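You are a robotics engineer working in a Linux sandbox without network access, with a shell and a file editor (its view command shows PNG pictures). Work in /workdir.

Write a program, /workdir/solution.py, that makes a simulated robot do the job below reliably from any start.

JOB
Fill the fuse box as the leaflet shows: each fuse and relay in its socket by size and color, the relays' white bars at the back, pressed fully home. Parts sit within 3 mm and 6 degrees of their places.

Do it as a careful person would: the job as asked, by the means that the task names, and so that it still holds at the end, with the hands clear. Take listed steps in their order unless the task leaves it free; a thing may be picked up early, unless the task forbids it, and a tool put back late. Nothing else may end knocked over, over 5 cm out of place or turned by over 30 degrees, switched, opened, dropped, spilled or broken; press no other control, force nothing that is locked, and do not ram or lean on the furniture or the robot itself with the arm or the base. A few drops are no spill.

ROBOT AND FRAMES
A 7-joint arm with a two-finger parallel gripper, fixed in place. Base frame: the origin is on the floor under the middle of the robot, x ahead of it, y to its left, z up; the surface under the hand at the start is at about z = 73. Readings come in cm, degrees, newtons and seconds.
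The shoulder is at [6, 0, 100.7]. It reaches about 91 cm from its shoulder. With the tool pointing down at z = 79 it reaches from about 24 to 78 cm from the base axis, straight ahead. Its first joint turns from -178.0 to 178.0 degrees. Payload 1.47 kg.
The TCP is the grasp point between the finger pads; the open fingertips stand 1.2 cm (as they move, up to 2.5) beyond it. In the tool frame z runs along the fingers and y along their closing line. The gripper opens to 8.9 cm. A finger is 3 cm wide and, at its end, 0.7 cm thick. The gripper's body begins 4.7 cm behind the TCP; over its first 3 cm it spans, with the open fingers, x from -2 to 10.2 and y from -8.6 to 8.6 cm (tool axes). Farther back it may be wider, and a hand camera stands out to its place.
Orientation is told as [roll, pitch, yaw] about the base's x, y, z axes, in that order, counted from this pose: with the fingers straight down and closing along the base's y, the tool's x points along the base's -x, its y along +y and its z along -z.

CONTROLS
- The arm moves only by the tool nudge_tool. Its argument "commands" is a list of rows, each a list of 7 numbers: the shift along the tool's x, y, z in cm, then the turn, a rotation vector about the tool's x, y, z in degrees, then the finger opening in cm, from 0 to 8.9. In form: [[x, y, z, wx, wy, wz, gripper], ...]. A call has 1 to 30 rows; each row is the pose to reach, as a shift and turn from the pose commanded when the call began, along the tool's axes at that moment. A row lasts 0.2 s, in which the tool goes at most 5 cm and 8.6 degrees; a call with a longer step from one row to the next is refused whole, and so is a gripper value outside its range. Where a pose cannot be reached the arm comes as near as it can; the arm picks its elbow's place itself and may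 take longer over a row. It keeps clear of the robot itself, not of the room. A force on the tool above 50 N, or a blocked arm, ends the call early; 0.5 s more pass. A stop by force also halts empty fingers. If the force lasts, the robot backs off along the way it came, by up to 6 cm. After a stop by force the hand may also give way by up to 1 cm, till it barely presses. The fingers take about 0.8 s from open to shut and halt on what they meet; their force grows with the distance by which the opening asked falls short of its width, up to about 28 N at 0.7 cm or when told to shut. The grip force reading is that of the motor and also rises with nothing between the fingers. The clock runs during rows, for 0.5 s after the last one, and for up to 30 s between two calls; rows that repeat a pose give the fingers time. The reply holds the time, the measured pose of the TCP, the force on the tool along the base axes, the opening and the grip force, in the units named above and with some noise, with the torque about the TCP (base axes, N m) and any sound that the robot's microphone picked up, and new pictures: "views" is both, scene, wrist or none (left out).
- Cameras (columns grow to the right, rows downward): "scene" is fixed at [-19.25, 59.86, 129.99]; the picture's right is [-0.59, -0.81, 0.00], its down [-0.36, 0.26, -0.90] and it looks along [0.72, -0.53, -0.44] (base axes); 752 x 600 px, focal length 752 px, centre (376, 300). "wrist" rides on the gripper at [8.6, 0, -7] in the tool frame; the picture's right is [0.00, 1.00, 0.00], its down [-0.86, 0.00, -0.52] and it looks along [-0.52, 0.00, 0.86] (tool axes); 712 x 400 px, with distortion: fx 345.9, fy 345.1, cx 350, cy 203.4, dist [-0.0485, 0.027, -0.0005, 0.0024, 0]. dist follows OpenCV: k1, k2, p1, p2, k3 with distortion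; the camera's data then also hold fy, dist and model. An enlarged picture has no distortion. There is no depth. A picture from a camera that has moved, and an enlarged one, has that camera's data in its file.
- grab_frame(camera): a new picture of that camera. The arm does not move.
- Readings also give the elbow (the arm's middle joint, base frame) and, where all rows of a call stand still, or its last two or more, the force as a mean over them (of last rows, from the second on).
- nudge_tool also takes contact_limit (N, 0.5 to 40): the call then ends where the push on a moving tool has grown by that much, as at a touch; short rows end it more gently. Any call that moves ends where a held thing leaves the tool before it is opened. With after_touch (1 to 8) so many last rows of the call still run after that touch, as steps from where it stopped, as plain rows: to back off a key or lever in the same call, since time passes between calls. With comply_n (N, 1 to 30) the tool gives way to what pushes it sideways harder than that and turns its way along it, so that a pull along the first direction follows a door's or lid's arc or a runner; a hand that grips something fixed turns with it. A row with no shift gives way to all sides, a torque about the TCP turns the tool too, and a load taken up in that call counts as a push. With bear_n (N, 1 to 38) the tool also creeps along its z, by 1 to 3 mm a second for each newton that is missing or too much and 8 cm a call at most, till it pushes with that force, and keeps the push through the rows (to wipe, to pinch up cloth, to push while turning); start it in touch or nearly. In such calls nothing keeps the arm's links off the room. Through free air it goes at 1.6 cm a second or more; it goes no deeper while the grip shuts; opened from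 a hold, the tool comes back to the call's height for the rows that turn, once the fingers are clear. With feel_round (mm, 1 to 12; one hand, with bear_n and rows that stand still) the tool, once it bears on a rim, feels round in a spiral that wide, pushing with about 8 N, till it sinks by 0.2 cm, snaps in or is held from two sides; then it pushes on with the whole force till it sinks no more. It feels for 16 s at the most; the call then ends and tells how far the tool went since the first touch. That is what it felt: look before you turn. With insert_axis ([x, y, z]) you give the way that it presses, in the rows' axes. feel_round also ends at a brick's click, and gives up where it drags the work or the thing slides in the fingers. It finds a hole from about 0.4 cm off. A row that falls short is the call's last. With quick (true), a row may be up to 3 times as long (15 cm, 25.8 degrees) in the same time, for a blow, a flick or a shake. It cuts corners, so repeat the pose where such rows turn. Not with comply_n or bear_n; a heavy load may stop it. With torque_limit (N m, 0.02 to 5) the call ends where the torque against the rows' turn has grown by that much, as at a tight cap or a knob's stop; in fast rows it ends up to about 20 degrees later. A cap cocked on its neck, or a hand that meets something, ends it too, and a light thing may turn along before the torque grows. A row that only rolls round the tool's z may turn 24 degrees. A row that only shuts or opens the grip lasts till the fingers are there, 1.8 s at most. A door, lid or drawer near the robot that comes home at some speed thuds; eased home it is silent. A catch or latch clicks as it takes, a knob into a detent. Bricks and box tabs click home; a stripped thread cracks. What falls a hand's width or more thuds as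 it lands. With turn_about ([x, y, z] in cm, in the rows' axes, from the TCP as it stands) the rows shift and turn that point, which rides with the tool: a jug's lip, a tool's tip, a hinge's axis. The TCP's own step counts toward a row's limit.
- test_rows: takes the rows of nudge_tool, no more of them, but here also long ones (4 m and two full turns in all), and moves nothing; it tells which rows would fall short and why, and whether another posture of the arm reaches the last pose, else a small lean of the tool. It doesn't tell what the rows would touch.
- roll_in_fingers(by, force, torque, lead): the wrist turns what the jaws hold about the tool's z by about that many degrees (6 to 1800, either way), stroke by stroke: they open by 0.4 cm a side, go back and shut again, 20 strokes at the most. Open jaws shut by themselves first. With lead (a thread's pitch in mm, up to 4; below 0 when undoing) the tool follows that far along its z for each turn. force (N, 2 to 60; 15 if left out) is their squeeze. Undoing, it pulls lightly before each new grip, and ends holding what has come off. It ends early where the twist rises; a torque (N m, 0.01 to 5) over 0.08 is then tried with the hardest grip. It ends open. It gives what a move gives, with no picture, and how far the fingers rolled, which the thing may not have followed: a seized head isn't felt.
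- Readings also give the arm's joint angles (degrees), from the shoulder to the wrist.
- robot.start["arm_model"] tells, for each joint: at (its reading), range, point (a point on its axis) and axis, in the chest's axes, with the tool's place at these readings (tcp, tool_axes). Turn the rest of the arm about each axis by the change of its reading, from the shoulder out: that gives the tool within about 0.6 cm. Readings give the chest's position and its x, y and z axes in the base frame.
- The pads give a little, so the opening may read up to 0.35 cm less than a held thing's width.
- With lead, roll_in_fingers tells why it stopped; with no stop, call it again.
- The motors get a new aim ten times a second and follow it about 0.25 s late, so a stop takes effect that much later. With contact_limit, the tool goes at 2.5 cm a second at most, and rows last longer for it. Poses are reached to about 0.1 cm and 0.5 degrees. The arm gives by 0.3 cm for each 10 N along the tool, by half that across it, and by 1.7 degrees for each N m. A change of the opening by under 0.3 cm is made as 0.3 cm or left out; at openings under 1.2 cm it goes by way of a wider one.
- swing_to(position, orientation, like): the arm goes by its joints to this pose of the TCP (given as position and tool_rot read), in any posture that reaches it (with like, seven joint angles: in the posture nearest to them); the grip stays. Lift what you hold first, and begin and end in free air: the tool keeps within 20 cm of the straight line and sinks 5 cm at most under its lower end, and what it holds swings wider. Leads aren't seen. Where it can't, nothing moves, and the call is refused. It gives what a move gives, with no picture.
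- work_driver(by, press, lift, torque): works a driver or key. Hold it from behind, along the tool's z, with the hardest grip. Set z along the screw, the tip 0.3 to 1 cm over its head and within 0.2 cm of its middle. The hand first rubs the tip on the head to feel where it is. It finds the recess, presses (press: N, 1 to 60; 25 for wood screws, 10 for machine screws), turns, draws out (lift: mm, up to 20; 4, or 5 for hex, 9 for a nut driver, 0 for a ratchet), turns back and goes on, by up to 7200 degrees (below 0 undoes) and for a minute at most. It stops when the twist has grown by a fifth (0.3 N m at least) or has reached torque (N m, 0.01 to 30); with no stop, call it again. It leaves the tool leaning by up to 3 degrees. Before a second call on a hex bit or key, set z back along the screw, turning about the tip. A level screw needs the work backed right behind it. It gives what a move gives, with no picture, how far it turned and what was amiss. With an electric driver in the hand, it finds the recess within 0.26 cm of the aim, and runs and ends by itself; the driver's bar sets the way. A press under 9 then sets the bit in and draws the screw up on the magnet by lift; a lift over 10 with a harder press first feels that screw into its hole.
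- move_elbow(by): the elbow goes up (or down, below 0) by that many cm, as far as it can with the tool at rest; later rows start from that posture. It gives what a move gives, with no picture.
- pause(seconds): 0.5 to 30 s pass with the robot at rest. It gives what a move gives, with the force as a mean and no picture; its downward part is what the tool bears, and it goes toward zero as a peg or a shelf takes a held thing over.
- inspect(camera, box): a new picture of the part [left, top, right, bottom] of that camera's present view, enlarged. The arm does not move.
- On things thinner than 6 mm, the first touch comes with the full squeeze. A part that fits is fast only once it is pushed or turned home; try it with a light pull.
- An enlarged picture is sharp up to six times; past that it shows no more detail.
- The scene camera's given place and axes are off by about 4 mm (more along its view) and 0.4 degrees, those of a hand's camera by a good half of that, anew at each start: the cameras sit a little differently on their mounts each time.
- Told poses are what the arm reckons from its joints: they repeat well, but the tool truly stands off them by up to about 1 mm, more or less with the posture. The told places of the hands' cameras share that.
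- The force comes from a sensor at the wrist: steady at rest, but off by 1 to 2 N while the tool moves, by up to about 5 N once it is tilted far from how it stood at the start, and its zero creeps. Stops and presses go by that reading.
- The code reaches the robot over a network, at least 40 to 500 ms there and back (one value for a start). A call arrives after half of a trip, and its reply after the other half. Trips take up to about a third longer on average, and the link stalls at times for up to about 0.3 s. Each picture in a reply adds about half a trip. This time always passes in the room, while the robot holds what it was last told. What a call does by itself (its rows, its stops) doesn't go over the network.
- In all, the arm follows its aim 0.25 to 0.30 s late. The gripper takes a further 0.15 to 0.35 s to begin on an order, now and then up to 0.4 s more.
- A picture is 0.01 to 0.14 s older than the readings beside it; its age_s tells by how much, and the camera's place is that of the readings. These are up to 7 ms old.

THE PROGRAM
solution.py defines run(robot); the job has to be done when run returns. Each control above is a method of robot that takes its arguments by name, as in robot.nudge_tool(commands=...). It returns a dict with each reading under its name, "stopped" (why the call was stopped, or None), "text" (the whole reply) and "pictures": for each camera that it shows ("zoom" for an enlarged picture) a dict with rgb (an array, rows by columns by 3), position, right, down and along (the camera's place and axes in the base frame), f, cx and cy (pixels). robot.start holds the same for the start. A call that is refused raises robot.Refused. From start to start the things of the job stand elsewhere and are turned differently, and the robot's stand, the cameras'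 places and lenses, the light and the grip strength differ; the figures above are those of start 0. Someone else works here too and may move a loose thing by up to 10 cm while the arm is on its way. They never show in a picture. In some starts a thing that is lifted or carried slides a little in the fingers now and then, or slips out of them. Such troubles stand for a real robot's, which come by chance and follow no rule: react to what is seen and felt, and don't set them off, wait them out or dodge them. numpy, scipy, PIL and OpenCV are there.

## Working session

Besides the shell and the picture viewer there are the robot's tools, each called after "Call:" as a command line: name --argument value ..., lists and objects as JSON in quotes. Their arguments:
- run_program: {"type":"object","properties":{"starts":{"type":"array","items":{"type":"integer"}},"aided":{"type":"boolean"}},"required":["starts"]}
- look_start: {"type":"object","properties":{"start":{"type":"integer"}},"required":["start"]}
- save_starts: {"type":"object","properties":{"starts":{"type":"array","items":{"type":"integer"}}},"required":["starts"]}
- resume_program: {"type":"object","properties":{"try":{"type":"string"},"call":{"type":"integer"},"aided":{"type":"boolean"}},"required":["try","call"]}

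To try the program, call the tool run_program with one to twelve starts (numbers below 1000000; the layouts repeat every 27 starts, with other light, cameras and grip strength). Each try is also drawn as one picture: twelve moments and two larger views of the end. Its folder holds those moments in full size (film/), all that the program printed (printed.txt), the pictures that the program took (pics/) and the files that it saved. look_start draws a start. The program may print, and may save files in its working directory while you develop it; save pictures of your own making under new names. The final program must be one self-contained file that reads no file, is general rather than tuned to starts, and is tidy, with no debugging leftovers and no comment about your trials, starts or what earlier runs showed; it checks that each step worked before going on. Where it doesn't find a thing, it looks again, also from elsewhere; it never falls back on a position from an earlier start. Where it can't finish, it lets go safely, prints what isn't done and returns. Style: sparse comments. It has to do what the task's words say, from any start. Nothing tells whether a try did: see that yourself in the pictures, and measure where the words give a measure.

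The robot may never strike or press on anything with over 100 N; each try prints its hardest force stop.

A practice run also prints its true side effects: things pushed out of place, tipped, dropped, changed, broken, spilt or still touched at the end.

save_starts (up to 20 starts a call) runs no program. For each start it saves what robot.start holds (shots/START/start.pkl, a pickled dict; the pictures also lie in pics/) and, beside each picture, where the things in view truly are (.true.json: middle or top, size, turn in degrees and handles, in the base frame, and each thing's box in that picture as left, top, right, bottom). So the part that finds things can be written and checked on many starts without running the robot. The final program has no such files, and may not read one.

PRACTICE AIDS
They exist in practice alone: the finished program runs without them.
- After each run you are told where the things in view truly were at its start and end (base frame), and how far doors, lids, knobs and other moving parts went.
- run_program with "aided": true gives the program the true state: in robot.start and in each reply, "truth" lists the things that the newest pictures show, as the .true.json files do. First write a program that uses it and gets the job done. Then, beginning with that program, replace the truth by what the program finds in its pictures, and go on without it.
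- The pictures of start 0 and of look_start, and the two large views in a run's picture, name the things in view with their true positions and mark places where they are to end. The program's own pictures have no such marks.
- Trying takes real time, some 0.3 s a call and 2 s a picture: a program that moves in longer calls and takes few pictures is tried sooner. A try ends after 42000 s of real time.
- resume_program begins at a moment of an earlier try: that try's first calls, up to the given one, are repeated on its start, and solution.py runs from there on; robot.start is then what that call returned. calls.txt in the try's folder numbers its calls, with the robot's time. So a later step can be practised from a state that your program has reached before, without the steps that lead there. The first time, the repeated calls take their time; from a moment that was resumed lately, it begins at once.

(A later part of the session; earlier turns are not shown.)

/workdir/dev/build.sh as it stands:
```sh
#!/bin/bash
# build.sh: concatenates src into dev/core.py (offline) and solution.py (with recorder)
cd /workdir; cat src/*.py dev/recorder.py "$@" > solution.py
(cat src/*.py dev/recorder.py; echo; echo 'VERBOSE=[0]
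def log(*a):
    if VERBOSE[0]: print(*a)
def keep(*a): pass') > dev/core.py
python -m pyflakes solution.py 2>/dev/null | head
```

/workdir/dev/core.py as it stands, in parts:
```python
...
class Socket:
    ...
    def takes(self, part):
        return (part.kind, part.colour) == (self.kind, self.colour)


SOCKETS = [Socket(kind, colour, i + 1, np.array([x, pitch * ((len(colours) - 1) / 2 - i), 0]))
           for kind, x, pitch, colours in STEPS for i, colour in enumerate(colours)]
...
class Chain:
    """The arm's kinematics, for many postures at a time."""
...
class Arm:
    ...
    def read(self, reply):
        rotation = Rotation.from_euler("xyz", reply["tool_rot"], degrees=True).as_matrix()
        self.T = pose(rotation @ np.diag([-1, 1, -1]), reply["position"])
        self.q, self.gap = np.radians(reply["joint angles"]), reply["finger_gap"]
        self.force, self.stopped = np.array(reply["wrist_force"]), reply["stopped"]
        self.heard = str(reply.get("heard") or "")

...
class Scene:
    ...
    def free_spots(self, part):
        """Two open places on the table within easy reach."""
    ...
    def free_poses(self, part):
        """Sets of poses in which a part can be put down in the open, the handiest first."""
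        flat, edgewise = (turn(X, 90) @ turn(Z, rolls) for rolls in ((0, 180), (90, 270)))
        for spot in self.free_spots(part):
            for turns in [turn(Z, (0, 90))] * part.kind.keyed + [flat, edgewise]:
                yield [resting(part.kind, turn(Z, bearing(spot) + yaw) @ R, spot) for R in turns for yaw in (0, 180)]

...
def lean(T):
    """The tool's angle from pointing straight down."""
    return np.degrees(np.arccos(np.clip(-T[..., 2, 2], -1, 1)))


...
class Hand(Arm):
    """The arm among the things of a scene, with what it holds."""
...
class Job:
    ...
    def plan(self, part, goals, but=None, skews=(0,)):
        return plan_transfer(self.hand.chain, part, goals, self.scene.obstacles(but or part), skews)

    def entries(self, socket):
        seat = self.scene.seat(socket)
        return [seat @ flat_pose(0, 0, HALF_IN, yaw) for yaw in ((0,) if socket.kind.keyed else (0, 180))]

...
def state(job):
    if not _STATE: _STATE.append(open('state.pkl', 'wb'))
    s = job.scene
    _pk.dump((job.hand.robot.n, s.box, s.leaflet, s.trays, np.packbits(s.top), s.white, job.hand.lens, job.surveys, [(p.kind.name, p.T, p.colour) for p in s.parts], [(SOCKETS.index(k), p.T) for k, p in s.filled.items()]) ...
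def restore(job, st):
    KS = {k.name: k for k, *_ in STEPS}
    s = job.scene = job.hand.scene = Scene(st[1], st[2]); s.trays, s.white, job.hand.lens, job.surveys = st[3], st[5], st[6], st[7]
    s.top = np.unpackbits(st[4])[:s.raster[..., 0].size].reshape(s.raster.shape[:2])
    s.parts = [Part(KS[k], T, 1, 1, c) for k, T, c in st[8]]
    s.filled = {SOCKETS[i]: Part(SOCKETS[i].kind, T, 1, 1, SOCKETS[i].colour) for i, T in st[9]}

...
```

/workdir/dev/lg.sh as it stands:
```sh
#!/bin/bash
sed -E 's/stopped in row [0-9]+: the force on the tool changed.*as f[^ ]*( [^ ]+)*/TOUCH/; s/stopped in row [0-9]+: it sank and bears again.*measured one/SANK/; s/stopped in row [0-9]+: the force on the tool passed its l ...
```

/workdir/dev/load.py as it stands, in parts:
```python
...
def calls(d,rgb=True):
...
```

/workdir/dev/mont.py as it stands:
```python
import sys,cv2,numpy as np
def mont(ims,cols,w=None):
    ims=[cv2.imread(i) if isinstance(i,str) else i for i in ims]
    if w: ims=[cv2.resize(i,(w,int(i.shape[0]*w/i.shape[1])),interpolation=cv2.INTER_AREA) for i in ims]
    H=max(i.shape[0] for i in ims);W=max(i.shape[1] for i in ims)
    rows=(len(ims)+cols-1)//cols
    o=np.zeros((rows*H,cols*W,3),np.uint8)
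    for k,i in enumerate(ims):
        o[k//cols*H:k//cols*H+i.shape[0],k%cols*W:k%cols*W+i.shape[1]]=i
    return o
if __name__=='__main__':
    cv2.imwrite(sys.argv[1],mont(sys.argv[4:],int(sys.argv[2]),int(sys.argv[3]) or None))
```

```bash
cd /workdir && cat src/d_view.py src/e_fit.py dev/recorder.py dev/chaos.py
```

```text
# ---------------------------------------------------------------- pictures

class View:
    """A picture and its camera. The lens corrects the told place and axes."""

    def __init__(self, told, lens=np.zeros(6), fingers=()):
        self.told, self.rgb, self.fingers = told, told["rgb"], list(fingers)
        self.f = np.array([told["f"], told.get("fy") or told["f"]])
        self.centre = np.array([told["cx"], told["cy"]]) - 0.5
        self.size = np.array(self.rgb.shape[1::-1])
        self.dist = np.array(told["dist"] if told.get("dist") is not None else np.zeros(5), float)
        self.correct(lens)

    def correct(self, lens):
        told = self.told
        axes = Rotation.from_matrix(np.transpose([told["right"], told["down"], told["along"]]))
        error = Rotation.from_rotvec(lens[3:6], degrees=True)
        self.T = pose(axes.as_matrix(), told["position"]) @ pose(error.as_matrix(), lens[:3])
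        self.eye = self.T[:3, 3]

    def depth(self, points):
        return (points - self.eye) @ self.T[:3, 2]

    def project(self, points):
        local = (points - self.eye) @ self.T[:3, :3]
        depth = np.maximum(local[..., 2], 0.1)
        x, y = local[..., 0] / depth, local[..., 1] / depth
        if self.dist.any():
            k1, k2, p1, p2, k3 = self.dist
            x, y = np.clip(x, -1.6, 1.6), np.clip(y, -1.2, 1.2)
            r = x * x + y * y
            x, y = (x * k + 2 * p1 * x * y + p2 * (r + 2 * x * x),
                    y * k + 2 * p2 * x * y + p1 * (r + 2 * y * y))
        return np.stack([x, y], -1) * self.f + self.centre

    def on_plane(self, pixels, z):
        flat = (np.reshape(pixels, (-1, 1, 2)) - self.centre) / self.f
        flat = cv2.undistortPoints(flat, np.eye(3), self.dist)[:, 0]
        rays = np.c_[flat, np.ones(len(flat))] @ self.T[:3, :3].T
        return self.eye + rays * (z - self.eye[2]) / np.minimum(rays[:, 2:], -1e-3)

    def shows(self, points, border=2):
        pixels = self.project(points)
        return ((pixels > border) & (pixels < self.size - 1 - border)).all(-1) & (self.depth(points) > 1)

    def sample(self, points, image=None):
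        """The colours at a two-dimensional array of points."""
        return cv2.remap(self.rgb if image is None else image, self.project(points).astype(np.float32),
                         None, cv2.INTER_LINEAR, borderMode=cv2.BORDER_REPLICATE).astype(np.float32)

    def cover(self, solids, grow=0.0):
        """The pixels that the solids cover."""
        mask = np.zeros(self.rgb.shape[:2], np.uint8)
        for T, half in solids:
            points = skin([(T, half + grow)], 6)
            pixels = self.project(points[self.depth(points) > 0.5])
            if len(pixels) > 2:
                hull = cv2.convexHull(np.clip(pixels * 8, -8e4, 8e4).astype(np.int32))
                cv2.fillConvexPoly(mask, hull, 1, shift=3)
        return mask > 0


def sheet(T, half, scale):
    """A raster of points on the xy plane of T, with rows along x."""
    nx, ny = np.round(np.multiply(half, scale)).astype(int)
    points = grid(np.arange(-nx, nx + 1) / scale, np.arange(-ny, ny + 1) / scale, [0])
    return apply(T, points).reshape(2 * nx + 1, 2 * ny + 1, 3)


def blur(image, sigma):
    return cv2.GaussianBlur(np.asarray(image, np.float32), (0, 0), sigma)


def summit(scores):
    """The highest score and its offset from the middle of the array, to a fraction of a cell."""
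    at = np.unravel_index(scores.argmax(), scores.shape)
    offset = at - (np.array(scores.shape) - 1) / 2
    for axis, (line, i) in enumerate(((scores[:, at[1]], at[0]), (scores[at[0]], at[1]))):
        if 0 < i < len(line) - 1:
            a, b, c = line[i - 1:i + 2]
            offset[axis] += 0.5 * (a - c) / min(a - 2 * b + c, -1e-9)
    return scores[at], offset


# ---------------------------------------------------------------- finding the box

def socket_marks(kind, points, soft):
    """How light the print round a socket is at these points of its frame."""
    def inside(x, y, a, b):
        d = np.maximum(np.abs(points[..., 0] - x) - a / 2, np.abs(points[..., 1] - y) - b / 2)
        return np.clip(0.5 - d / soft, 0, 1)

    a, b, _ = kind.size
    marks = inside(0, -0.02, a + 0.3, b + 0.3) - inside(0, -0.02, a + 0.14, b + 0.14)
    if kind.keyed:
        marks += inside(a / 2 + 0.3, 0, 0.22, b - 0.28)
    for x, y, a, b in kind.blades:
        marks += 0.6 * inside(x, y, a + 0.27, b + 0.27) - 0.8 * inside(x, y, a + 0.12, b + 0.12)
    return marks.astype(np.float32)


def find_box(view, z):
    """The pose of the box's top in one picture, and how well it matches."""
    def band(image):
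        return blur(image, 1.0) - blur(image, 4.0)

    scale = 4
    points = sheet(np.eye(4), (16, 16), scale)
    drawing = np.where((np.abs(points[..., :2]) < HOUSING[1][:2] - 0.1).all(-1), 0, 0.3)
    for socket in SOCKETS:
        local = points - socket.place
        label = (np.abs(local[..., 0] + socket.kind.size[0] / 2 + 0.6) < 0.3) & (np.abs(local[..., 1]) < 0.8)
        drawing += socket_marks(socket.kind, local, 1 / scale) + 0.4 * label
    area = flat_pose(60, 0, z, 0)
    points = sheet(area, (48, 70), 2 * scale)
    image = cv2.pyrDown(np.log(view.sample(points).mean(-1) + 30))
    image = np.clip(band(image), -0.1, 0.1) * view.shows(points[::2, ::2])
    image += np.random.default_rng(0).normal(0, 0.01, image.shape).astype(np.float32)
    found = []
    for yaw in range(-180, 180, 3):
        template = band(ndimage.rotate(drawing, yaw, reshape=False, order=1, mode="nearest"))
        scores = cv2.matchTemplate(image, np.clip(template, -0.08, 0.08), cv2.TM_CCORR_NORMED)
        score, offset = summit(scores)
        found.append((score, area @ flat_pose(*offset / scale, 0, yaw)))
    return max(found, key=lambda item: item[0])


def sight_sockets(view, box, sockets, reach, blockers=()):
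    """The sockets that the picture shows: their places on the box and their pixels."""
    places, pixels, scale = [], [], 30
    for socket in sockets:
        T, half = box @ pose(position=socket.place), np.array(socket.kind.size[:2]) / 2 + 0.28
        rim = sheet(T, half, 1).reshape(-1, 3)
        if not view.shows(rim).all() or hidden(view.eye, rim, view.fingers + list(blockers)).mean() > 0.2:
            continue
        template = blur(socket_marks(socket.kind, sheet(np.eye(4), half, scale), 1 / scale), 1.0)
        image = view.sample(sheet(T, half + reach, scale)).mean(-1)
        score, offset = summit(cv2.matchTemplate(image, template, cv2.TM_CCOEFF_NORMED))
        if score > 0.55:
            places.append(socket.place)
            pixels.append(view.project(apply(T, (*offset / scale, 0))))
    return np.reshape(places, (-1, 3)), np.reshape(pixels, (-1, 2))


def calibrate(views, box, lens, reach):
    """The box's pose and the camera's errors that best explain the sockets in all the views."""
    sights = [sight_sockets(view, box, SOCKETS, reach) for view in views]
    if sum(len(places) for places, _ in sights) < 6 * len(views):
        raise Trouble("the box's sockets are not in view")

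    def misfit(v):
        errors = [0.1 * v[4:], [0.03 * (v[2] - box[2, 3])]]
        for view, (places, pixels) in zip(views, sights):
            view.correct(v[4:])
            points = apply(flat_pose(*v[:4]), places)
            errors.append(((view.project(points) - pixels) * view.depth(points)[:, None] / view.f).ravel())
        return np.concatenate(errors)

    best = least_squares(misfit, np.r_[box[:3, 3], yaw_of(box), lens], loss="soft_l1", f_scale=0.03).x
    if np.median(np.abs(misfit(best))) > 0.06:
        raise Trouble("the box's sockets do not fit its shape")
    return flat_pose(*best[:4]), best[4:]


# ---------------------------------------------------------------- fitting shapes to pictures

def contour(view, outline, blockers):
    """The points of an outline that show as edges, and their stretches."""
    sight = view.eye - outline[:, 0]
    rim = outline[((outline[:, 2] * sight).sum(1) > 0) != ((outline[:, 3] * sight).sum(1) > 0)]
    rim = rim[~hidden(view.eye, rim[:, 0], blockers)]
    return rim[:, 0], rim[:, 1]


def match_edges(view, points, stretches, reach):
    """The picture's edge near each point: its direction from there, distance, strength and length."""
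    sight = unit(points - view.eye)
    across = np.cross(sight, stretches)
    length, across = norm(across), unit(across)
    step = max(0.7 * np.median(view.depth(points)) / view.f[0], 0.012)
    steps = np.arange(-np.ceil(reach / step) - 3, np.ceil(reach / step) + 4) * step
    line = points[:, None] + steps[:, None] * across[:, None]
    colours = np.mean([view.sample(line + t * stretches[:, None]) for t in np.linspace(-0.4, 0.4, 5)], 0)
    slope = norm(ndimage.gaussian_filter1d(np.log(colours + 40), 1.2, axis=1, order=1, mode="nearest"))
    a, b, c = slope[:, :-2], slope[:, 1:-1], slope[:, 2:]
    offsets = steps[1:-1] + step * np.clip(0.5 * (a - c) / np.minimum(a - 2 * b + c, -1e-9), -1, 1)
    strength = b ** 2 / (b ** 2 + 0.02 ** 2) * ((b >= a) & (b >= c))
    best = np.arange(len(points)), (strength * np.exp(-(offsets / reach) ** 2)).argmax(1)
    return across, offsets[best], strength[best], length


def fit_outline(views, outline, cores, T, blockers, reaches, slack=(1.0, 20.0)):
    """Moves a shape onto the pictures' edges. Gives its pose, the share of its contour that is
    found, and the contour's length. The slack, in cm and degrees, holds it near where it began.
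    Each view may be shifted a little, since the arm's error varies with its posture."""
    start, pivot, shifts = T, cores[0][0][:3, 3], np.zeros((len(views), 3))
    spread = np.r_[np.ones(3) * slack[0], np.ones(3) * np.radians(slack[1]), np.full(shifts.size, 0.04)]
    hold = np.diag(0.02 / spread) ** 2
    for count, reach in enumerate([*reaches, reaches[-1]]):
        middle, rows = apply(T, pivot), []
        for view, shift, own in zip(views, shifts, np.eye(len(views))):
            seen = shifted(T, shift)
            points, stretches = contour(view, carried(seen, outline), placed(seen, cores) + blockers + view.fingers)
            points, stretches = points[view.shows(points, 5)], stretches[view.shows(points, 5)]
            if len(points):
                across, *match = match_edges(view, points, stretches, reach)
                rows.append((np.c_[across, np.cross(points - middle, across), np.kron(own, across)], *match))
        if not rows:
            return T, 0.0, 0.0
        J, offsets, strength, length = map(np.concatenate, zip(*rows))
        weights = length * strength * np.exp(-(offsets / reach / 0.8) ** 2)
        if count == len(reaches):
            return shifted(T, shifts.mean(0)), weights.sum() / length.sum(), length.sum()
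        turned = Rotation.from_matrix(T[:3, :3] @ start[:3, :3].T).as_rotvec()
        moved = np.r_[middle - apply(start, pivot), turned, shifts.ravel()]
        step = np.linalg.solve(J.T * weights @ J + hold, J.T @ (weights * offsets) - hold @ moved)
        R = Rotation.from_rotvec(step[3:6]).as_matrix()
        T, shifts = pose(R, middle + step[:3] - R @ middle) @ T, shifts + step[6:].reshape(-1, 3)


@dataclass(eq=False)
class Part:
    kind: Kind
    T: np.ndarray
    share: float = 0.0
    length: float = 0.0
    colour: str = None

    @property
    def middle(self):
        return apply(self.T, self.kind.middle)

    @property
    def solids(self):
        return placed(self.T, self.kind.solids)

    @property
    def evidence(self):
        upside_down = self.T[2, 2] < -0.8
        return (self.share - 0.35 - 0.15 * upside_down) * self.length


ROUGH, FINE = (0.35, 0.3, 0.25, 0.2, 0.15, 0.1, 0.08, 0.06), (0.15, 0.1, 0.08, 0.06, 0.06)


def fit_part(views, kind, T, blockers, reaches=ROUGH, slack=(1.0, 20.0)):
    return Part(kind, *fit_outline(views, kind.outline, kind.cores, T, blockers, reaches, slack))


def edge_maps(view, centre, scale):
    """The picture's edges, laid on a level plane and sorted into twelve directions."""
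    image = blur(np.log(view.sample(sheet(pose(position=centre), (7, 7), 3 * scale)) + 40), 0.9)
    gx, gy = np.gradient(image, axis=(0, 1))
    tensor = ((gx + 1j * gy) ** 2).sum(-1)
    strength, maps = np.abs(tensor) / (np.abs(tensor) + 0.025 ** 2), []
    for k in range(12):
        aligned = strength * np.maximum(-np.cos(np.angle(tensor) - k * np.pi / 6), 0) ** 3
        maps.append(blur(cv2.dilate(aligned.astype(np.float32), np.ones((3, 3))), 1.5)[::3, ::3])
    return np.array(maps)


def rests(kind, leaning=False):
    """The turns that put one of a part's faces down or, for a leaning part, any side of it."""
    if leaning:
        sides = [turn(Y, tilt) @ turn(Z, roll) for tilt in range(18, 180, 18)
                 for roll in np.arange(0, 179, 180 / round(10 * np.sin(np.radians(tilt))))]
    else:
        sides = [np.eye(3), turn(X, 90), turn(Y, 90), turn(X, 180)] + [turn(X, -90), turn(Y, -90)] * kind.keyed
    return (turn(Z, np.arange(0, 360, 15 if leaning else 10))[:, None] @ sides).reshape(-1, 3, 3)


def resting(kind, R, spot, sunk=False):
    """The pose of a part that rests on a spot, turned by R; a sunk one has its blades in a hole."""
    lowest = (corners([kind.body] if sunk else kind.solids) @ R[2]).min()
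    return pose(R, spot - (R @ kind.middle) * (1, 1, 0) - Z * lowest)


def likely_poses(views, centre, guesses, blockers, count):
    """Slides each guessed kind and pose over the pictures, and gives those that match best."""
    scale, reach = 10, 18
    windows = [sliding_window_view(edge_maps(view, centre, scale) - 0.35, (2 * reach + 1,) * 2, (1, 2))
               for view in views]
    found = []
    for kind, T in guesses:
        shape, solids = carried(T, kind.outline), placed(T, kind.cores[:1])
        solids += near(apply(T, -Z * kind.pin / 2), blockers, -0.3) if T[2, 2] > 0.99 else []
        scores = 0
        for view, window in zip(views, windows):
            points, stretches = contour(view, shape, solids)
            a, b = (view.eye + (p - view.eye) * (centre[2] - view.eye[2]) / (p - view.eye)[:, 2:]
                    for p in (points, points + stretches))
            k = np.round(np.arctan2((b - a)[:, 1], (b - a)[:, 0]) * 12 / np.pi).astype(int) % 12
            i, j = np.clip(np.round((a - centre + 7)[:, :2] * scale - reach), 0, window.shape[1] - 1).T.astype(int)
            scores = scores + np.tensordot(norm(b - a).astype(np.float32), window[k, i, j], 1)
        score, offset = summit(scores)
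        found.append((score, kind, shifted(T, (*offset / scale, 0))))
    return [item[1:] for item in sorted(found, key=lambda item: -item[0])[:count]]


def best_turned(views, part, blockers):
    """The best of the poses in which the part's body would look the same."""
    size, fits = np.array(part.kind.size), [part]
    for R in Rotation.create_group("O").as_matrix():
        if np.abs(np.abs(R) @ size - size).max() < 0.45:
            T = part.T @ pose(R, part.kind.middle - R @ part.kind.middle)
            fits.append(fit_part(views, part.kind, T, blockers, (0.25, *FINE)))
    return max(fits, key=lambda fit: fit.evidence)


def recognise(views, centre, kinds, levels, blockers, leaning=False):
    """The part that the views show near the centre, resting at one of the levels."""
    guesses = []
    for kind, (z, holed) in itertools.product(kinds, levels):
        for R in rests(kind, leaning):
            for sunk in range(1 + (holed and R[2, 2] > 0.8)):
                guesses.append((kind, resting(kind, R, np.r_[centre[:2], z], sunk)))
    likely = likely_poses(views, centre, guesses, blockers, 48 if leaning else 16)
    return max((fit_part(views, kind, T, blockers) for kind, T in likely), key=lambda fit: fit.evidence)


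def top_seen(views, part):
    """Whether the views tell which way round the part lies."""
    return not part.kind.keyed or any(unit(view.eye - part.middle) @ part.T[:3, 2] > 0.25 for view in views)


def colour_of(views, part, white, blockers):
    """Goes by the hue of the upper faces, and by the darkest face, which has the least glare."""
    shades, weights = [], []
    for view, axis, side in itertools.product(views, np.eye(3), (-1, 1)):
        local = grid(*[[side] if a else np.linspace(-0.75, 0.75, 5) for a in axis])
        points = apply(part.T, part.kind.middle + part.kind.body[1] * local[(np.abs(local) == 0.75).any(1)])
        points = points[view.shows(points) & ~hidden(view.eye, points, blockers + view.fingers)]
        normal = part.T[:3, :3] @ axis * side
        if len(points) > 5 and unit(view.eye - part.middle) @ normal > 0.25:
            shades.append(np.median(view.sample(points[None])[0], 0) / white)
            weights.append(np.exp(5 * normal[2]))
    if not shades:
        return None
    shade = np.average(shades, 0, weights)
    if np.ptp(shade) < 0.19:
        colour = "black" if np.mean(shades, 1).min() < 0.52 else "grey"
    else:
        colour = min(HUES, key=lambda name: abs((hue(shade) - HUES[name] + 180) % 360 - 180))
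    return colour if any((s.kind, s.colour) == (part.kind, colour) for s in SOCKETS) else None


def squared(held):
    """A part's pose in the tool's frame, once the pads have centred it and turned it flat."""
    R = held.T[:3, :3]
    axis = np.abs(R[1]).argmax()
    twist = Rotation.from_rotvec(np.cross(R[:, axis] * np.sign(R[1, axis]), Y)).as_matrix()
    middle = held.kind.gripped_at(axis)
    return pose(twist @ R, apply(held.T, middle) * (1, 0, 1) - twist @ R @ middle)




# ---- dev: recorder
import pickle as _pk, time as _time
_LOG = []
def log(*a):
    if not _LOG: _LOG.append(open('log.txt', 'w')); np.set_printoptions(precision=2, suppress=True, linewidth=200)
    print(*a, file=_LOG[0], flush=True)
class Rec:
    def __init__(s, robot):
        s.robot, s.start, s.Refused, s.n, s.tag = robot, robot.start, robot.Refused, 0, ''
        s.f = open('calls.pkl', 'wb'); s.put('start', {}, robot.start)
    def put(s, name, k, r):
        r = dict(r); r['pictures'] = {c: {a: b for a, b in p.items() if a != 'rgb'} for c, p in r.get('pictures', {}).items()}
        s.last = r
        _pk.dump((s.n, name, k, r, s.tag), s.f); s.f.flush()
    def __getattr__(s, name):
        def call(**k):
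            s.n += 1
            try:
                r = getattr(s.robot, name)(**k)
            except s.Refused as e:
                s.put(name, k, {'refused': str(e)}); log('   REFUSED', s.n, name, str(e)[:100]); raise
            for p in r.get('pictures', {}).values(): p['n'] = s.n
            s.put(name, k, r); return r
        return call
_T0 = _time.time(); _KEEP = []
def clock(): import resource; return round(_time.time() - _T0), round(_time.process_time()), resource.getrusage(0).ru_maxrss // 1024
def keep(what, views, part, extra=None):
    if not _KEEP: _KEEP.append(open('keep.pkl', 'wb'))
    _pk.dump((what, [(v.told.get('n'), v.T, v.fingers) for v in views], part.kind.name, part.T, part.share, part.length, part.colour, extra), _KEEP[0]); _KEEP[0].flush()
def trace(e):
    import traceback
    return '' if isinstance(e, Trouble) else traceback.format_exc()
class suppress(suppress):
    def __exit__(s, t, e, tb):
        if e is not None: log('  SUPPRESSED', repr(e), trace(e))
        return super().__exit__(t, e, tb)
_STATE = []
def state(job):
    if not _STATE: _STATE.append(open('state.pkl', 'wb'))
    s = job.scene
    _pk.dump((job.hand.robot.n, s.box, s.leaflet, s.trays, np.packbits(s.top), s.white, job.hand.lens, job.surveys, [(p.kind.name, p.T, p.colour) for p in s.parts], [(SOCKETS.index(k), p.T) for k, p in s.filled.items()]), _STATE[0]); _STATE[0].flush()
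def restore(job, st):
    KS = {k.name: k for k, *_ in STEPS}
    s = job.scene = job.hand.scene = Scene(st[1], st[2]); s.trays, s.white, job.hand.lens, job.surveys = st[3], st[5], st[6], st[7]
    s.top = np.unpackbits(st[4])[:s.raster[..., 0].size].reshape(s.raster.shape[:2])
    s.parts = [Part(KS[k], T, 1, 1, c) for k, T, c in st[8]]
    s.filled = {SOCKETS[i]: Part(SOCKETS[i].kind, T, 1, 1, SOCKETS[i].colour) for i, T in st[9]}
# ---- dev: injected drops over the box, forced drags
import sys as _sys
_held_pose, _lay_ready = Job.held_pose, Job.lay_ready
_CH = {'drops': {}, 'drags': 0}
def _rng(job):
    if 'rng' not in _CH:
        _CH['rng'] = r = np.random.default_rng(int(abs(job.hand.lens).sum() * 1e6))
        _CH['plan'] = {SOCKETS[i] for i in (r.choice([2, 3]), r.choice([5, 7]), r.integers(8, 14), r.integers(14, 20))}
    return _CH['rng']
def _hp(self):
    f = _sys._getframe(1); r = _rng(self); hand = self.hand
    if f.f_code.co_name == 'insert' and f.f_locals['socket'] in _CH['plan']:
        _CH['plan'].remove(f.f_locals['socket'])
        for _ in range(30):
            T = pose(Rotation.from_rotvec(r.normal(0, 12, 3), degrees=True).as_matrix() @ hand.T[:3, :3], hand.position + r.normal(0, 2, 3) * (1, 1, 0.3))
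            if clearance(T[None], hand.solids(), self.scene.obstacles())[0] > .8 and r.random() < .7: hand.line(T); break
        log('CHAOS drop', hand.robot.n, hand.position)
        hand.grip(hand.gap + 1.5); hand.shift(3 * way_up(hand.T)); hand.grip(0); hand.rest(); hand.check_hold()
    return _held_pose(self)
def _lr(self, part, socket):
    if _CH['drags'] < 2 and _rng(self).random() < .35:
        _CH['drags'] += 1; log('CHAOS drag')
        return self.drag(part)
    return _lay_ready(self, part, socket)
Job.held_pose, Job.lay_ready = _hp, _lr
```

```bash
cd /workdir && ls runs | tail -12; dev/lg.sh 015_start12 170 | grep -E "SOCKET|TROUBLE|CHAOS|drag|pick|box spot|check|SLID|SUPPR" | cut -c1-150 | head -150
```

```text
013_start0
013_start2
014_start1
014_start14
014_start26
014_start6
015_start10
015_start12
015_start13
015_start14
015_start8
015_start9
SOCKET large relay 1 (black) call 200 time (284, 40, 926)
 pick 200 black large relay [64.17 27.67 76.07] cost 1.4 width 2.8 open 4.0 skew 0 lean 1 -> 0
SOCKET large relay 2 (grey) call 228 time (337, 42, 926)
 pick 228 grey large relay [58.55 33.45 76.12] cost 1.4 width 2.8 open 4.0 skew 0 lean 1 -> 0
SOCKET large relay 3 (grey) call 260 time (399, 44, 926)
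 pick 260 grey large relay [ 53.69 -43.26 74.4 ] cost 1.6 width 2.8 open 4.0 skew 0 lean 1 -> 0
TROUBLE 264 the part is no longer where it was 
SOCKET large relay 3 (grey) call 322 time (507, 70, 980)
 pick 322 grey large relay [ 48.83 -48.26 74.4 ] cost 8.1 width 3.7 open 4.9 skew 0 lean 60 -> 30
 pick 352 grey large relay [ 33.51 -31.52 74.4 ] cost 5.0 width 2.8 open 4.0 skew 0 lean 45 -> 45
SOCKET large relay 4 (black) call 380 time (599, 78, 980)
 pick 380 black large relay [ 47.17 -39.02 74.42] cost 5.1 width 2.8 open 4.0 skew 0 lean 35 -> 55
CHAOS drop 396 [62.77 -1.82 84.61]
TROUBLE 400 the part slipped out of the fingers 
SOCKET large relay 4 (black) call 468 time (714, 92, 980)
 pick 468 black large relay [78.33 4.69 74.37] cost 5.2 width 2.8 open 4.0 skew 0 lean 45 -> 45
SOCKET small relay 1 (blue) call 505 time (776, 94, 980)
CHAOS drag
 drag 505 [ 76.65 -33.82 73.79] [-1.73 1. 0. ]
 dragged [-1.7 0.99 0.01] [0.9 0.3 3. ]
CHAOS drag
 drag 520 [ 74.87 -32.79 73.76] [0.26 0.97 0. ]
 dragged [0.34 0.63 0.04] [-1.4 -1. 6.6]
 pick 536 blue small relay [ 75.11 -31.86 73.77] cost 3.4 width 2.3 open 3.5 skew 0 lean 15 -> 15
 pick 560 blue small relay [ 33.58 -31.61 73.83] cost 8.0 width 2.3 open 3.5 skew 0 lean 60 -> 30
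SOCKET small relay 2 (black) call 595 time (902, 105, 980)
 pick 595 black small relay [52.95 36.36 76.08] cost 1.6 width 1.6 open 2.8 skew 0 lean 1 -> 0
 held [1.02 0.06 0.42] [ -1.58 -25.56 1.24] 0.8 12.0 SLID 0.50
TROUBLE 639 the blades did not find the socket 
SOCKET small relay 2 (black) call 700 time (1073, 120, 989)
 pick 700 black small relay [ 35.25 -33.65 74.13] cost 5.1 width 1.6 open 2.8 skew 0 lean 45 -> 45
SOCKET small relay 3 (blue) call 741 time (1137, 123, 989)
 pick 741 blue small relay [ 71.59 -18.26 73.79] cost 5.2 width 2.3 open 3.5 skew 0 lean 55 -> 35
TROUBLE 772 the part is not where it was put 
SOCKET small relay 3 (blue) call 896 time (1374, 168, 989)
 pick 896 blue small relay [ 34. -38.29 74.1 ] cost 5.1 width 1.6 open 2.8 skew 0 lean 45 -> 45
SOCKET small relay 4 (black) call 934 time (1424, 170, 989)
 pick 934 black small relay [79.49 33.73 73.8 ] cost 8.9 width 3.7 open 4.9 skew 0 lean 25 -> 25
 pick 964 black small relay [39.52 11.99 73.81] cost 7.9 width 2.3 open 3.5 skew 0 lean 65 -> 25
CHAOS drop 980 [58.03 -2.44 87.24]
TROUBLE 984 the part slipped out of the fingers 
 box spot [52.13 -2.03 77.96] 0.7 45
 box spot [61.33 -2.87 78.11] 0.42 40
 box spot [57.8 6.53 78.54] 0.42 31
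 box spot [54.09 11.67 78.41] 0.41 28
 box spot [54.07 8.39 78.29] 0.41 25
 box spot [57.86 10.04 78.57] 0.39 31
 box spot [53.64 4.89 77.99] 0.38 46
 box spot [57.82 0.11 78.68] 0.39 32
 box spot [53.99 1.49 78.21] 0.4 23
 box spot [57. 8.95 79.78] 0.38 36
 box spot [55. -0.13 78.52] 0.35 42
SOCKET small relay 4 (black) call 1089 time (1731, 252, 989)
 pick 1089 black small relay [52.17 -1.99 77.96] cost 7.5 width 2.3 open 3.5 skew 0 lean 71 -> 20
SOCKET cartridge fuse 1 (pink) call 1130 time (1800, 254, 989)
 pick 1130 pink cartridge fuse [ 73.96 -25.85 73.66] cost 5.8 width 1.7 open 2.9 skew 0 lean 65 -> 25
SOCKET cartridge fuse 2 (green) call 1160 time (1856, 256, 989)
 pick 1160 green cartridge fuse [58.55 27.63 75.84] cost 1.9 width 1.3 open 2.5 skew 0 lean 0 -> 0
SOCKET cartridge fuse 3 (red) call 1187 time (1909, 258, 989)
 pick 1187 red cartridge fuse [40.5 33.47 73.64] cost 9.1 width 1.7 open 2.9 skew 0 lean 45 -> 45
CHAOS drop 1205 [59.41 4.58 84.21]
TROUBLE 1209 the part slipped out of the fingers 
SOCKET cartridge fuse 3 (red) call 1262 time (2009, 272, 1010)
 pick 1262 red cartridge fuse [58.5 6.52 77.87] cost 5.6 width 3.1 open 4.3 skew 0 lean 1 -> 0
 pick 1286 red cartridge fuse [35.04 29.91 73.65] cost 6.7 width 1.7 open 2.9 skew 0 lean 65 -> 25
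SOCKET cartridge fuse 4 (pink) call 1319 time (2100, 276, 1010)
 pick 1319 pink cartridge fuse [55.17 51.31 73.65] cost 6.5 width 1.7 open 2.9 skew 0 lean 55 -> 35
SOCKET cartridge fuse 5 (yellow) call 1348 time (2152, 277, 1010)
 pick 1348 yellow cartridge fuse [54.25 21.66 73.6 ] cost 5.2 width 3.1 open 4.3 skew 0 lean 1 -> 0
 pick 1373 yellow cartridge fuse [35.13 29.91 73.61] cost 7.2 width 1.7 open 2.9 skew 0 lean 60 -> 30
SOCKET cartridge fuse 6 (green) call 1406 time (2231, 281, 1010)
 pick 1406 green cartridge fuse [68.71 47.19 73.67] cost 6.7 width 3.1 open 4.3 skew 0 lean 21 -> 20
 pick 1432 green cartridge fuse [35.07 29.96 73.65] cost 6.8 width 1.7 open 2.9 skew 0 lean 60 -> 30
SOCKET maxi fuse 1 (orange) call 1463 time (2322, 285, 1010)
 pick 1463 orange maxi fuse [ 34.15 -22.61 73.36] cost 3.8 width 2.9 open 4.1 skew 0 lean 0 -> 0
 pick 1487 orange maxi fuse [35.01 29.97 73.42] cost 8.2 width 2.9 open 4.1 skew 0 lean 60 -> 30
CHAOS drop 1504 [53.31 15.3 84.39]
TROUBLE 1508 the part slipped out of the fingers 
SOCKET maxi fuse 1 (orange) call 1558 time (2437, 298, 1020)
 pick 1558 orange maxi fuse [ 36.59 -15.93 73.35] cost 5.8 width 3.4 open 4.6 skew 0 lean 1 -> 0
TROUBLE 1564 the hand met something on its way down 
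SOCKET maxi fuse 1 (orange) call 1619 time (2518, 311, 1023)
 pick 1619 orange maxi fuse [41.77 20.09 73.4 ] cost 3.3 width 2.9 open 4.1 skew 0 lean 0 -> 0
 pick 1642 orange maxi fuse [35.13 29.97 73.4 ] cost 8.2 width 2.9 open 4.1 skew 0 lean 60 -> 30
SOCKET maxi fuse 2 (yellow) call 1670 time (2584, 315, 1023)
 pick 1670 yellow maxi fuse [ 45.57 -19.2 75.79] cost 1.5 width 0.9 open 2.1 skew 0 lean 0 -> 0
 held [-0.19 -0.03 -0.19] [ 1.07 -2.25 -0.06] 0.89 8.4 SLID 0.66
SOCKET maxi fuse 3 (blue) call 1696 time (2628, 319, 1023)
 pick 1696 blue maxi fuse [45.69 22.92 73.45] cost 3.2 width 2.9 open 4.1 skew 0 lean 1 -> 0
 pick 1721 blue maxi fuse [39.53 24.01 73.43] cost 3.2 width 2.9 open 4.1 skew 0 lean 0 -> 0
 pick 1745 blue maxi fuse [39.45 23.97 73.4 ] cost 3.3 width 2.9 open 4.1 skew 0 lean 0 -> 0
 pick 1769 blue maxi fuse [39.52 24.08 73.43] cost 3.2 width 2.9 open 4.1 skew 0 lean 0 -> 0
 pick 1793 blue maxi fuse [39.5 23.94 73.41] cost 3.2 width 2.9 open 4.1 skew 0 lean 0 -> 0
TROUBLE 1817 the part could not be turned the right way 
SOCKET maxi fuse 3 (blue) call 1861 time (2814, 340, 1032)
 pick 1861 blue maxi fuse [39.49 23.98 73.41] cost 3.2 width 2.9 open 4.1 skew 0 lean 0 -> 0
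 pick 1884 blue maxi fuse [39.58 23.92 73.43] cost 3.2 width 2.9 open 4.1 skew 0 lean 0 -> 0
 pick 1908 blue maxi fuse [39.53 24.06 73.42] cost 3.2 width 2.9 open 4.1 skew 0 lean 0 -> 0
TROUBLE 1920 the part slipped out of the fingers 
SOCKET maxi fuse 3 (blue) call 1978 time (2960, 359, 1032)
 pick 1978 blue maxi fuse [39.68 24.14 73.42] cost 3.2 width 2.9 open 4.1 skew 0 lean 0 -> 0
 pick 2002 blue maxi fuse [39.5 24. 73.4] cost 3.3 width 2.9 open 4.1 skew 0 lean 0 -> 0
 pick 2026 blue maxi fuse [39.52 23.99 73.41] cost 3.2 width 2.9 open 4.1 skew 0 lean 0 -> 0
 pick 2050 blue maxi fuse [39.52 24.02 73.42] cost 3.2 width 2.9 open 4.1 skew 0 lean 0 -> 0
 pick 2074 blue maxi fuse [39.51 24.03 73.42] cost 3.2 width 2.9 open 4.1 skew 0 lean 0 -> 0
TROUBLE 2098 the part could not be turned the right way 
SOCKET maxi fuse 3 (blue) call 2141 time (3158, 381, 1032)
 pick 2141 blue maxi fuse [39.48 24.03 73.43] cost 3.2 width 2.9 open 4.1 skew 0 lean 0 -> 0
 pick 2164 blue maxi fuse [39.5 23.98 73.42] cost 3.2 width 2.9 open 4.1 skew 0 lean 0 -> 0
 pick 2188 blue maxi fuse [39.49 23.97 73.42] cost 3.2 width 2.9 open 4.1 skew 0 lean 0 -> 0
 pick 2212 blue maxi fuse [39.55 24.06 73.41] cost 3.2 width 2.9 open 4.1 skew 0 lean 0 -> 0
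 pick 2236 blue maxi fuse [39.49 23.99 73.42] cost 3.2 width 2.9 open 4.1 skew 0 lean 0 -> 0
TROUBLE 2262 the part could not be turned the right way 
SOCKET maxi fuse 3 (blue) call 2311 time (3359, 403, 1035)
 pick 2311 blue maxi fuse [39.56 24.01 73.43] cost 3.2 width 2.9 open 4.1 skew 0 lean 0 -> 0
 pick 2334 blue maxi fuse [39.5 23.96 73.44] cost 3.2 width 2.9 open 4.1 skew 0 lean 0 -> 0
 pick 2358 blue maxi fuse [39.53 23.94 73.41] cost 3.2 width 2.9 open 4.1 skew 0 lean 0 -> 0
 pick 2382 blue maxi fuse [39.58 24.01 73.42] cost 3.2 width 2.9 open 4.1 skew 0 lean 0 -> 0
 pick 2406 blue maxi fuse [39.57 23.95 73.41] cost 3.2 width 2.9 open 4.1 skew 0 lean 0 -> 0
TROUBLE 2430 the part could not be turned the right way 
SOCKET maxi fuse 3 (blue) call 2473 time (3551, 425, 1035)
 pick 2473 blue maxi fuse [39.54 24.06 73.41] cost 3.2 width 2.9 open 4.1 skew 0 lean 0 -> 0
 pick 2497 blue maxi fuse [39.51 23.99 73.4 ] cost 3.3 width 2.9 open 4.1 skew 0 lean 0 -> 0
 pick 2521 blue maxi fuse [39.56 23.98 73.4 ] cost 3.3 width 2.9 open 4.1 skew 0 lean 0 -> 0
 pick 2545 blue maxi fuse [39.58 23.97 73.42] cost 3.2 width 2.9 open 4.1 skew 0 lean 0 -> 0
 pick 2569 blue maxi fuse [39.47 24. 73.42] cost 3.2 width 2.9 open 4.1 skew 0 lean 0 -> 0
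TROUBLE 2593 the part could not be turned the right way 
SOCKET maxi fuse 3 (blue) call 2636 time (3752, 447, 1035)
 pick 2636 blue maxi fuse [39.57 24.02 73.43] cost 3.2 width 2.9 open 4.1 skew 0 lean 0 -> 0
 pick 2659 blue maxi fuse [39.48 23.95 73.41] cost 3.2 width 2.9 open 4.1 skew 0 lean 0 -> 0
 pick 2683 blue maxi fuse [39.5 24.01 73.42] cost 3.2 width 2.9 open 4.1 skew 0 lean 0 -> 0
 pick 2708 blue maxi fuse [39.56 23.98 73.41] cost 3.2 width 2.9 open 4.1 skew 0 lean 0 -> 0
 pick 2732 blue maxi fuse [39.5 23.99 73.41] cost 3.2 width 2.9 open 4.1 skew 0 lean 0 -> 0
TROUBLE 2756 the part could not be turned the right way 
SOCKET maxi fuse 4 (green) call 2810 time (3955, 469, 1035)
 pick 2810 green maxi fuse [ 43.18 -24.47 75.93] cost 1.5 width 0.9 open 2.1 skew 0 lean 0 -> 0
SOCKET maxi fuse 5 (orange) call 2835 time (3994, 471, 1035)
TROUBLE 2835 the fingers find no room at the part 
SOCKET maxi fuse 5 (orange) call 2888 time (4073, 486, 1035)
 pick 2888 orange maxi fuse [ 36.58 -15.95 73.43] cost 6.0 width 3.4 open 4.6 skew 0 lean 1 -> 0
 pick 2911 orange maxi fuse [39.52 11.88 73.44] cost 8.5 width 2.9 open 4.1 skew 0 lean 60 -> 30
SOCKET maxi fuse 6 (yellow) call 2946 time (4168, 490, 1035)
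 pick 2946 yellow maxi fuse [ 41.55 -14.29 75.83] cost 1.5 width 0.9 open 2.1 skew 0 lean 1 -> 0
 check large relay 1 (black) [ 0.02 -0.01 -0.11] 1.3 0.81 39
 check large relay 2 (grey) [ 0.03 -0.01 -0.03] 1.1 0.75 48
 check large relay 3 (grey) [ 0.04 -0.08 -0.02] 1.1 0.75 48
 check large relay 4 (black) [ 0.02 -0.06 -0.08] 0.5 0.81 39
 check small relay 1 (blue) [-0. -0.02 -0.05] 0.3 0.76 32
 check small relay 2 (black) [ 0. -0.04 -0.06] 1.0 0.77 32
 check small relay 3 (blue) [-0.02 -0.04 -0.03] 0.5 0.75 32
```

```bash
cd /workdir && cat dev/t13.py | head -60; cat dev/load.py; cat dev/ed.py; cat dev/head.py
```

```text
from sess import *
cv2.setNumThreads(1)
KS={k.name:k for k in (LARGE,SMALL,CARTRIDGE,MAXI)}
def full_scene(d):
    fn=d+'/parts.pkl'
    if not os.path.exists(fn):
        s=session(d);sc,V=scene_of(s,True);G={}
        for v in s.views:
            if isinstance(v.tag,tuple): G.setdefault((v.tag[1]['name'],tuple(v.tag[1]['centre'])),[]).append(v)
        for (name,c),W in G.items():
            p=sc.identify(W[:3],np.array(c)+[.3,.3,.2])
            if not p or f'{p.colour} {p.kind.name}'!=name or norm(apply(p.T,[0,0,(p.kind.size[2]-p.kind.pin)/2])-c)>.25: print(d[-8:],'BAD',name,c,len(W),p and (p.colour,p.kind.name,p.share,p.middle))
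            if p: sc.parts.append(p)
        pickle.dump([(p.kind.name,p.T,p.colour) for p in sc.parts],open(fn,'wb'))
    box,lens=pickle.load(open(d+'/cal.pkl','rb'));sc=Scene(box);sc.leaflet,sc.white,sc.top,sc.trays=pickle.load(open(d+'/scene.pkl','rb'))
    sc.parts=[Part(KS[k],T,1,1,c) for k,T,c in pickle.load(open(fn,'rb'))]
    return sc,Chain(pickle.load(open(d+'/calls.pkl','rb'))[3])
if __name__=='__main__':
  for d in RUNS[int(sys.argv[1])::2]:
    sc,chain=full_scene(d);J=Job.__new__(Job);J.scene=sc;J.hand=S();J.hand.chain=chain;o='';t0=time.time()
    for so in SOCKETS:
        ps=[p for p in sc.parts if (p.kind,p.colour)==(so.kind,so.colour)]
        if not ps: o+='- '
        else:
            pl=[x for p in ps if (x:=J.plan(p,J.entries(so)))]
            if pl: x=min(pl,key=lambda x:x.cost);p=x.part;o+=f'{lean(p.T@x.grasp):.0f}>{lean(x.goal@x.grasp):.0f}({x.cost:.1f}) '
            else:
                p=ps[-1];r=f'NONE{p.middle} '
                for i,g in enumerate(sc.free_poses(p)):
                    x=J.plan(p,g)
                    if x:
                        y=J.plan(replace(p,T=x.goal),J.entries(so),p);r=f'R{i}w{x.width:.1f}({x.cost:.1f},{y.cost if y else -1:.1f}) '
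                        if y: break
                if r[0]=='N' or x and x.cost>9:
                    t1=time.time();x=J.plan(p,sc.carried_poses(p),skews=range(-45,46,15));r+=f'SK{x and (x.skew,x.width,round(x.cost,1),round(lean(p.T@x.grasp)))} {time.time()-t1:.0f}s '
                    print(d[-8:],p.kind.name,r,flush=True)
                o+=r
            sc.parts.remove(p)
        sc.filled[so]=Part(so.kind,sc.seat(so))
        if so.number==len([s for s in SOCKETS if s.kind is so.kind]): o+='| '
    if len(sys.argv)>2: print(d[-8:],o,round(time.time()-t0),flush=True)
import sys,pickle,glob,time,os;sys.path.insert(0,'/workdir/dev')
import cv2,numpy as np
from mont import mont
np.set_printoptions(precision=2,suppress=True,linewidth=200)
def calls(d,rgb=True):
    out=[];f=open(d+'/calls.pkl','rb')
    while True:
        try: out.append(pickle.load(f))
        except Exception: break
    P=sorted((p for p in glob.glob(d+'/pics/*.png') if '/000_' not in p),key=lambda p:(int(os.path.basename(p).split('_')[0]),p));i=0
    for n,name,k,r,tag in out[1:]:
        for c in sorted(r['pictures']):
            if i<len(P):
                r['pictures'][c]['file']=P[i]
                if rgb: r['pictures'][c]['rgb']=np.ascontiguousarray(cv2.imread(P[i])[...,::-1])
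            i+=1
    return out
def save(ims,cols,w=None,name='a'): cv2.imwrite(f'/workdir/v/{name}.jpg',mont([np.ascontiguousarray(np.clip(i,0,255).astype('u1')[...,::-1]) for i in ims],cols,w),[1,92])
def sub(f,*pairs):
    f='/workdir/src/'+f;s=open(f).read()
    for a,b in zip(pairs[::2],pairs[1::2]):
        assert a in s,(f,a); s=s.replace(a,b)
    open(f,'w').write(s)
def cut(f,a,b,new):
    f='/workdir/src/'+f;s=open(f).read();i=s.index(a);j=s.index(b,i) if b else len(s);open(f,'w').write(s[:i]+new+s[j:])
def run(robot):
    a=Arm(robot);K=Kin(robot.start)
    def go(p,R):
        q=K.ik(np.array(p,float),R);a.swing(p,R,like=q);log('go',np.round(q),a.last['joint angles'])
    def st(t):
        r=a.last;log(t,r['clock'],r['position'],r['tool_rot'],'F',r.get('mean force',r['wrist_force']),'T',r['torque'],'gap',r['finger_gap'],r['finger_force'],'j3',r['joint angles'][2],(r['stopped'] or '')[:400],[l for l in r['text'].split('\n') if l.split(':')[0] not in('clock','position','tool_rot','wrist_force','torque','finger_gap','finger_force','elbow','chest position','chest axes','joint angles','mean force',"joints allow a turn about the tool's z of") and not l.startswith('stopped in')])
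    def fine(p,R):
        for i in range(2): a.move(p,R,hold=2)
```

```bash
cd /workdir && for r in 14 10 8 9 13; do echo "== $r"; dev/lg.sh 015_start$r 170 | grep -E "TROUBLE|CHAOS|SLID|SUPPR|by line|posture differs" | cut -c1-110 | uniq -c -f2 | head -40; done
```

```text
== 14
      1 CHAOS drop 272 [ 76.53 -10.43 85.35]
      1 TROUBLE 276 the part slipped out of the fingers 
      1 CHAOS drag
      1 CHAOS drop 522 [ 65.94 -11.85 86.11]
      1 TROUBLE 526 the part slipped out of the fingers 
      1 CHAOS drag
      7 TROUBLE 795 a place is out of reach 
      1 CHAOS drop 1440 [ 68.29 -17.93 84.29]
      1 TROUBLE 1444 the part slipped out of the fingers 
      1 CHAOS drop 1793 [ 61.84 -16.17 84. ]
      1 TROUBLE 1797 the part slipped out of the fingers 
== 10
      1 CHAOS drop 273 [68.14 -7.13 85.82]
      1 TROUBLE 277 the part slipped out of the fingers 
      1 CHAOS drag
      1 TROUBLE 521 a place is out of reach 
      1 CHAOS drop 718 [ 62.99 -16.02 87.64]
      1 TROUBLE 722 the part slipped out of the fingers 
      1  posture differs [-20. -0. -0. 131. 24. 24. -40.] [ 6. -1. -26. 131. 24. 24. -39.]
      1 TROUBLE 851 a place is out of reach 
      1  SUPPRESSED Trouble('a place is out of reach') 
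      1 TROUBLE 970 a place is out of reach 
      1  SUPPRESSED Trouble('a place is out of reach') 
      1 TROUBLE 1083 a place is out of reach 
      1  SUPPRESSED Trouble('a place is out of reach') 
      1 TROUBLE 1232 a place is out of reach 
      1  SUPPRESSED Trouble('a place is out of reach') 
      1 TROUBLE 1314 a place is out of reach 
      1  SUPPRESSED Trouble('a place is out of reach') 
      1 TROUBLE 1430 a place is out of reach 
      1  SUPPRESSED Trouble('a place is out of reach') 
      1 CHAOS drag
      7 TROUBLE 1866 the part could not be turned the right way 
      1  posture differs [-21. 2. -0. 129. 24. 24. -41.] [ 1. 2. -22. 129. 26. 25. -42.]
      1 CHAOS drop 3329 [ 63.3 -14.61 85.76]
      1 TROUBLE 3333 the part slipped out of the fingers 
      3 TROUBLE 3553 the part could not be turned the right way 
      1  held [ 0.11 -0.1 0.04] [ 0.76 -1.19 1.02] 0.93 8.5 SLID 0.67
      4 TROUBLE 4252 the part could not be turned the right way 
      1  posture differs [-20. -0. -0. 131. 24. 24. -40.] [ 5. 0. -25. 131. 24. 24. -40.]
      6 TROUBLE 5303 the part could not be turned the right way 
      1 CHAOS drop 6391 [ 58.43 -16.92 85.71]
      1 TROUBLE 6395 the part slipped out of the fingers 
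== 8
      1 CHAOS drop 306 [62.82 -4.18 84.97]
      1 TROUBLE 310 the part slipped out of the fingers 
      1 CHAOS drag
      1 CHAOS drop 689 [60.03 -6.38 87.8 ]
      1 TROUBLE 693 the part slipped out of the fingers 
      1 CHAOS drop 887 [58.13 2.29 83.78]
      1 TROUBLE 891 the part slipped out of the fingers 
      1  held [0.01 0.27 0.04] [-0.24 0.72 -0.26] 0.84 9.1 SLID 0.51
      1 CHAOS drag
      1  posture differs [ 42. 7. 0. 140. -0. 33. 95.] [ 26. 23. 2. 116. -0. 41. -11.]
      1 TROUBLE 1147 the part slipped out of the fingers 
      1  held [-0.19 0. -0.13] [ 9.97 -0.76 -1.39] 0.9 10.2 SLID 0.66
      1 TROUBLE 1236 the part has slid in the fingers 
      1 TROUBLE 1557 the part slipped out of the fingers 
      1 CHAOS drop 1628 [51.77 -9.86 84.71]
      1 TROUBLE 1632 the part slipped out of the fingers 
== 9
      1 CHAOS drop 328 [ 68.42 -15.69 84.12]
      1 TROUBLE 332 the part slipped out of the fingers 
      1 CHAOS drag
      1 TROUBLE 409 the part is not where it was put 
      2 CHAOS drag
      1 TROUBLE 585 the part slipped out of the fingers 
      1  posture differs [ 50. -0. -0. 137. -15. 36. -119.] [ 27. -0. 22. 137. -16. 36. -119.]
      1  posture differs [ 10. 1. 0. 133. -16. 49. -70.] [-15. 1. 25. 133. -16. 49. -69.]
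      1 CHAOS drop 1000 [ 60.53 -15.3 84.62]
      1 TROUBLE 1004 the part slipped out of the fingers 
      1 CHAOS drop 1263 [ 55.11 -15.89 85.31]
      1 TROUBLE 1267 the part slipped out of the fingers 
      1 TROUBLE 1619 the part is no longer where it was 
      1 CHAOS drop 1754 [ 53.84 -16.88 84.53]
      1 TROUBLE 1758 the part slipped out of the fingers 
== 13
      1  posture differs [ 1. 34. 1. 105. -57. 2. -122.] [-31. 17. -1. 155. 14. -42. -2.]
      1 TROUBLE 217 the part slipped out of the fingers 
      1 CHAOS drop 350 [76.09 -1.18 84.39]
      1 TROUBLE 354 the part slipped out of the fingers 
      2 CHAOS drag
      1 CHAOS drop 697 [67.16 1.49 85.63]
      1 TROUBLE 701 the part slipped out of the fingers 
      1  held [-0.27 0.11 -0.13] [ 0.23 10.87 -0.75] 0.9 10.9 SLID 0.39
      1 CHAOS drop 1233 [65.92 -9.24 86.49]
      2 TROUBLE 1237 the part slipped out of the fingers 
      1 CHAOS drop 1485 [60.4 11.33 84.66]
      1 TROUBLE 1489 the part slipped out of the fingers 
```

```bash
cd /workdir && dev/build.sh && cat > dev/st.py <<'EOF'
from load import *
from core import *
import core
cv2.setNumThreads(1)
class S: pass
def states(run):
    out=[];f=open(f'/workdir/runs/{run}/state.pkl','rb')
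    while True:
        try: out.append(pickle.load(f))
        except Exception: break
    return out
def job_at(run,n):
    st=[s for s in states(run) if s[0]>=n][0]
    start=pickle.load(open(f'/workdir/runs/{run}/calls.pkl','rb'))[3]
    J=Job.__new__(Job);J.hand=h=Hand.__new__(Hand);h.chain=Chain(start);h.read(start);h.held=None;h.gap=0;h.opening=0
    restore(J,st);return J
EOF
cat > dev/t19.py <<'EOF'
from st import *
J=job_at('015_start12',1861);sc=J.scene
for p in sc.parts: print(p.colour,p.kind.name,p.middle,p.T[2,:3])
so=SOCKETS[16];print(so, sc.box[:3,3])
p=[p for p in sc.parts if so.takes(p)][0]
print(p.T, J.plan(p,J.entries(so)))
print(list(sc.free_spots(p)))
for g in sc.free_poses(p):
    x=J.plan(p,g)
    if x:
        y=J.plan(replace(p,T=x.goal),J.entries(so),p)
        print(x.cost,x.goal[:3,3],x.goal[:3,2],y and (y.cost,lean(y.part.T@y.grasp),lean(y.goal@y.grasp)))
    else: print(None)
EOF
cd dev && python t19.py
```

```text
orange maxi fuse [ 43.59 -24.55  73.39] [ 0. -1.  0.]
yellow maxi fuse [ 41.55 -14.29  75.83] [-0.01  0.    1.  ]
green maxi fuse [ 43.18 -24.47  75.93] [-0.  0.  1.]
blue maxi fuse [39.49 23.98 73.41] [ 0.    1.   -0.01]
maxi fuse 3 (blue) [59.55  4.98 77.25]
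[[ 0.86  0.    0.51 38.93]
 [ 0.51 -0.   -0.86 24.92]
 [ 0.    1.   -0.01 73.42]
 [ 0.    0.    0.    1.  ]] None
[array([39.56, 23.99, 73.02]), array([39.55, 11.99, 73.02])]
3.2330732155541377 [38.99 24.93 73.47] [ 0.52 -0.86  0.  ] (np.float64(8.188018674456918), np.float64(49.99999999999997), np.float64(40.00000000000002))
None
3.537160530666068 [39.23 13.05 73.47] [ 0.29 -0.96  0.  ] (np.float64(8.119979790706426), np.float64(65.00000000000001), np.float64(24.99999999999999))
None
```

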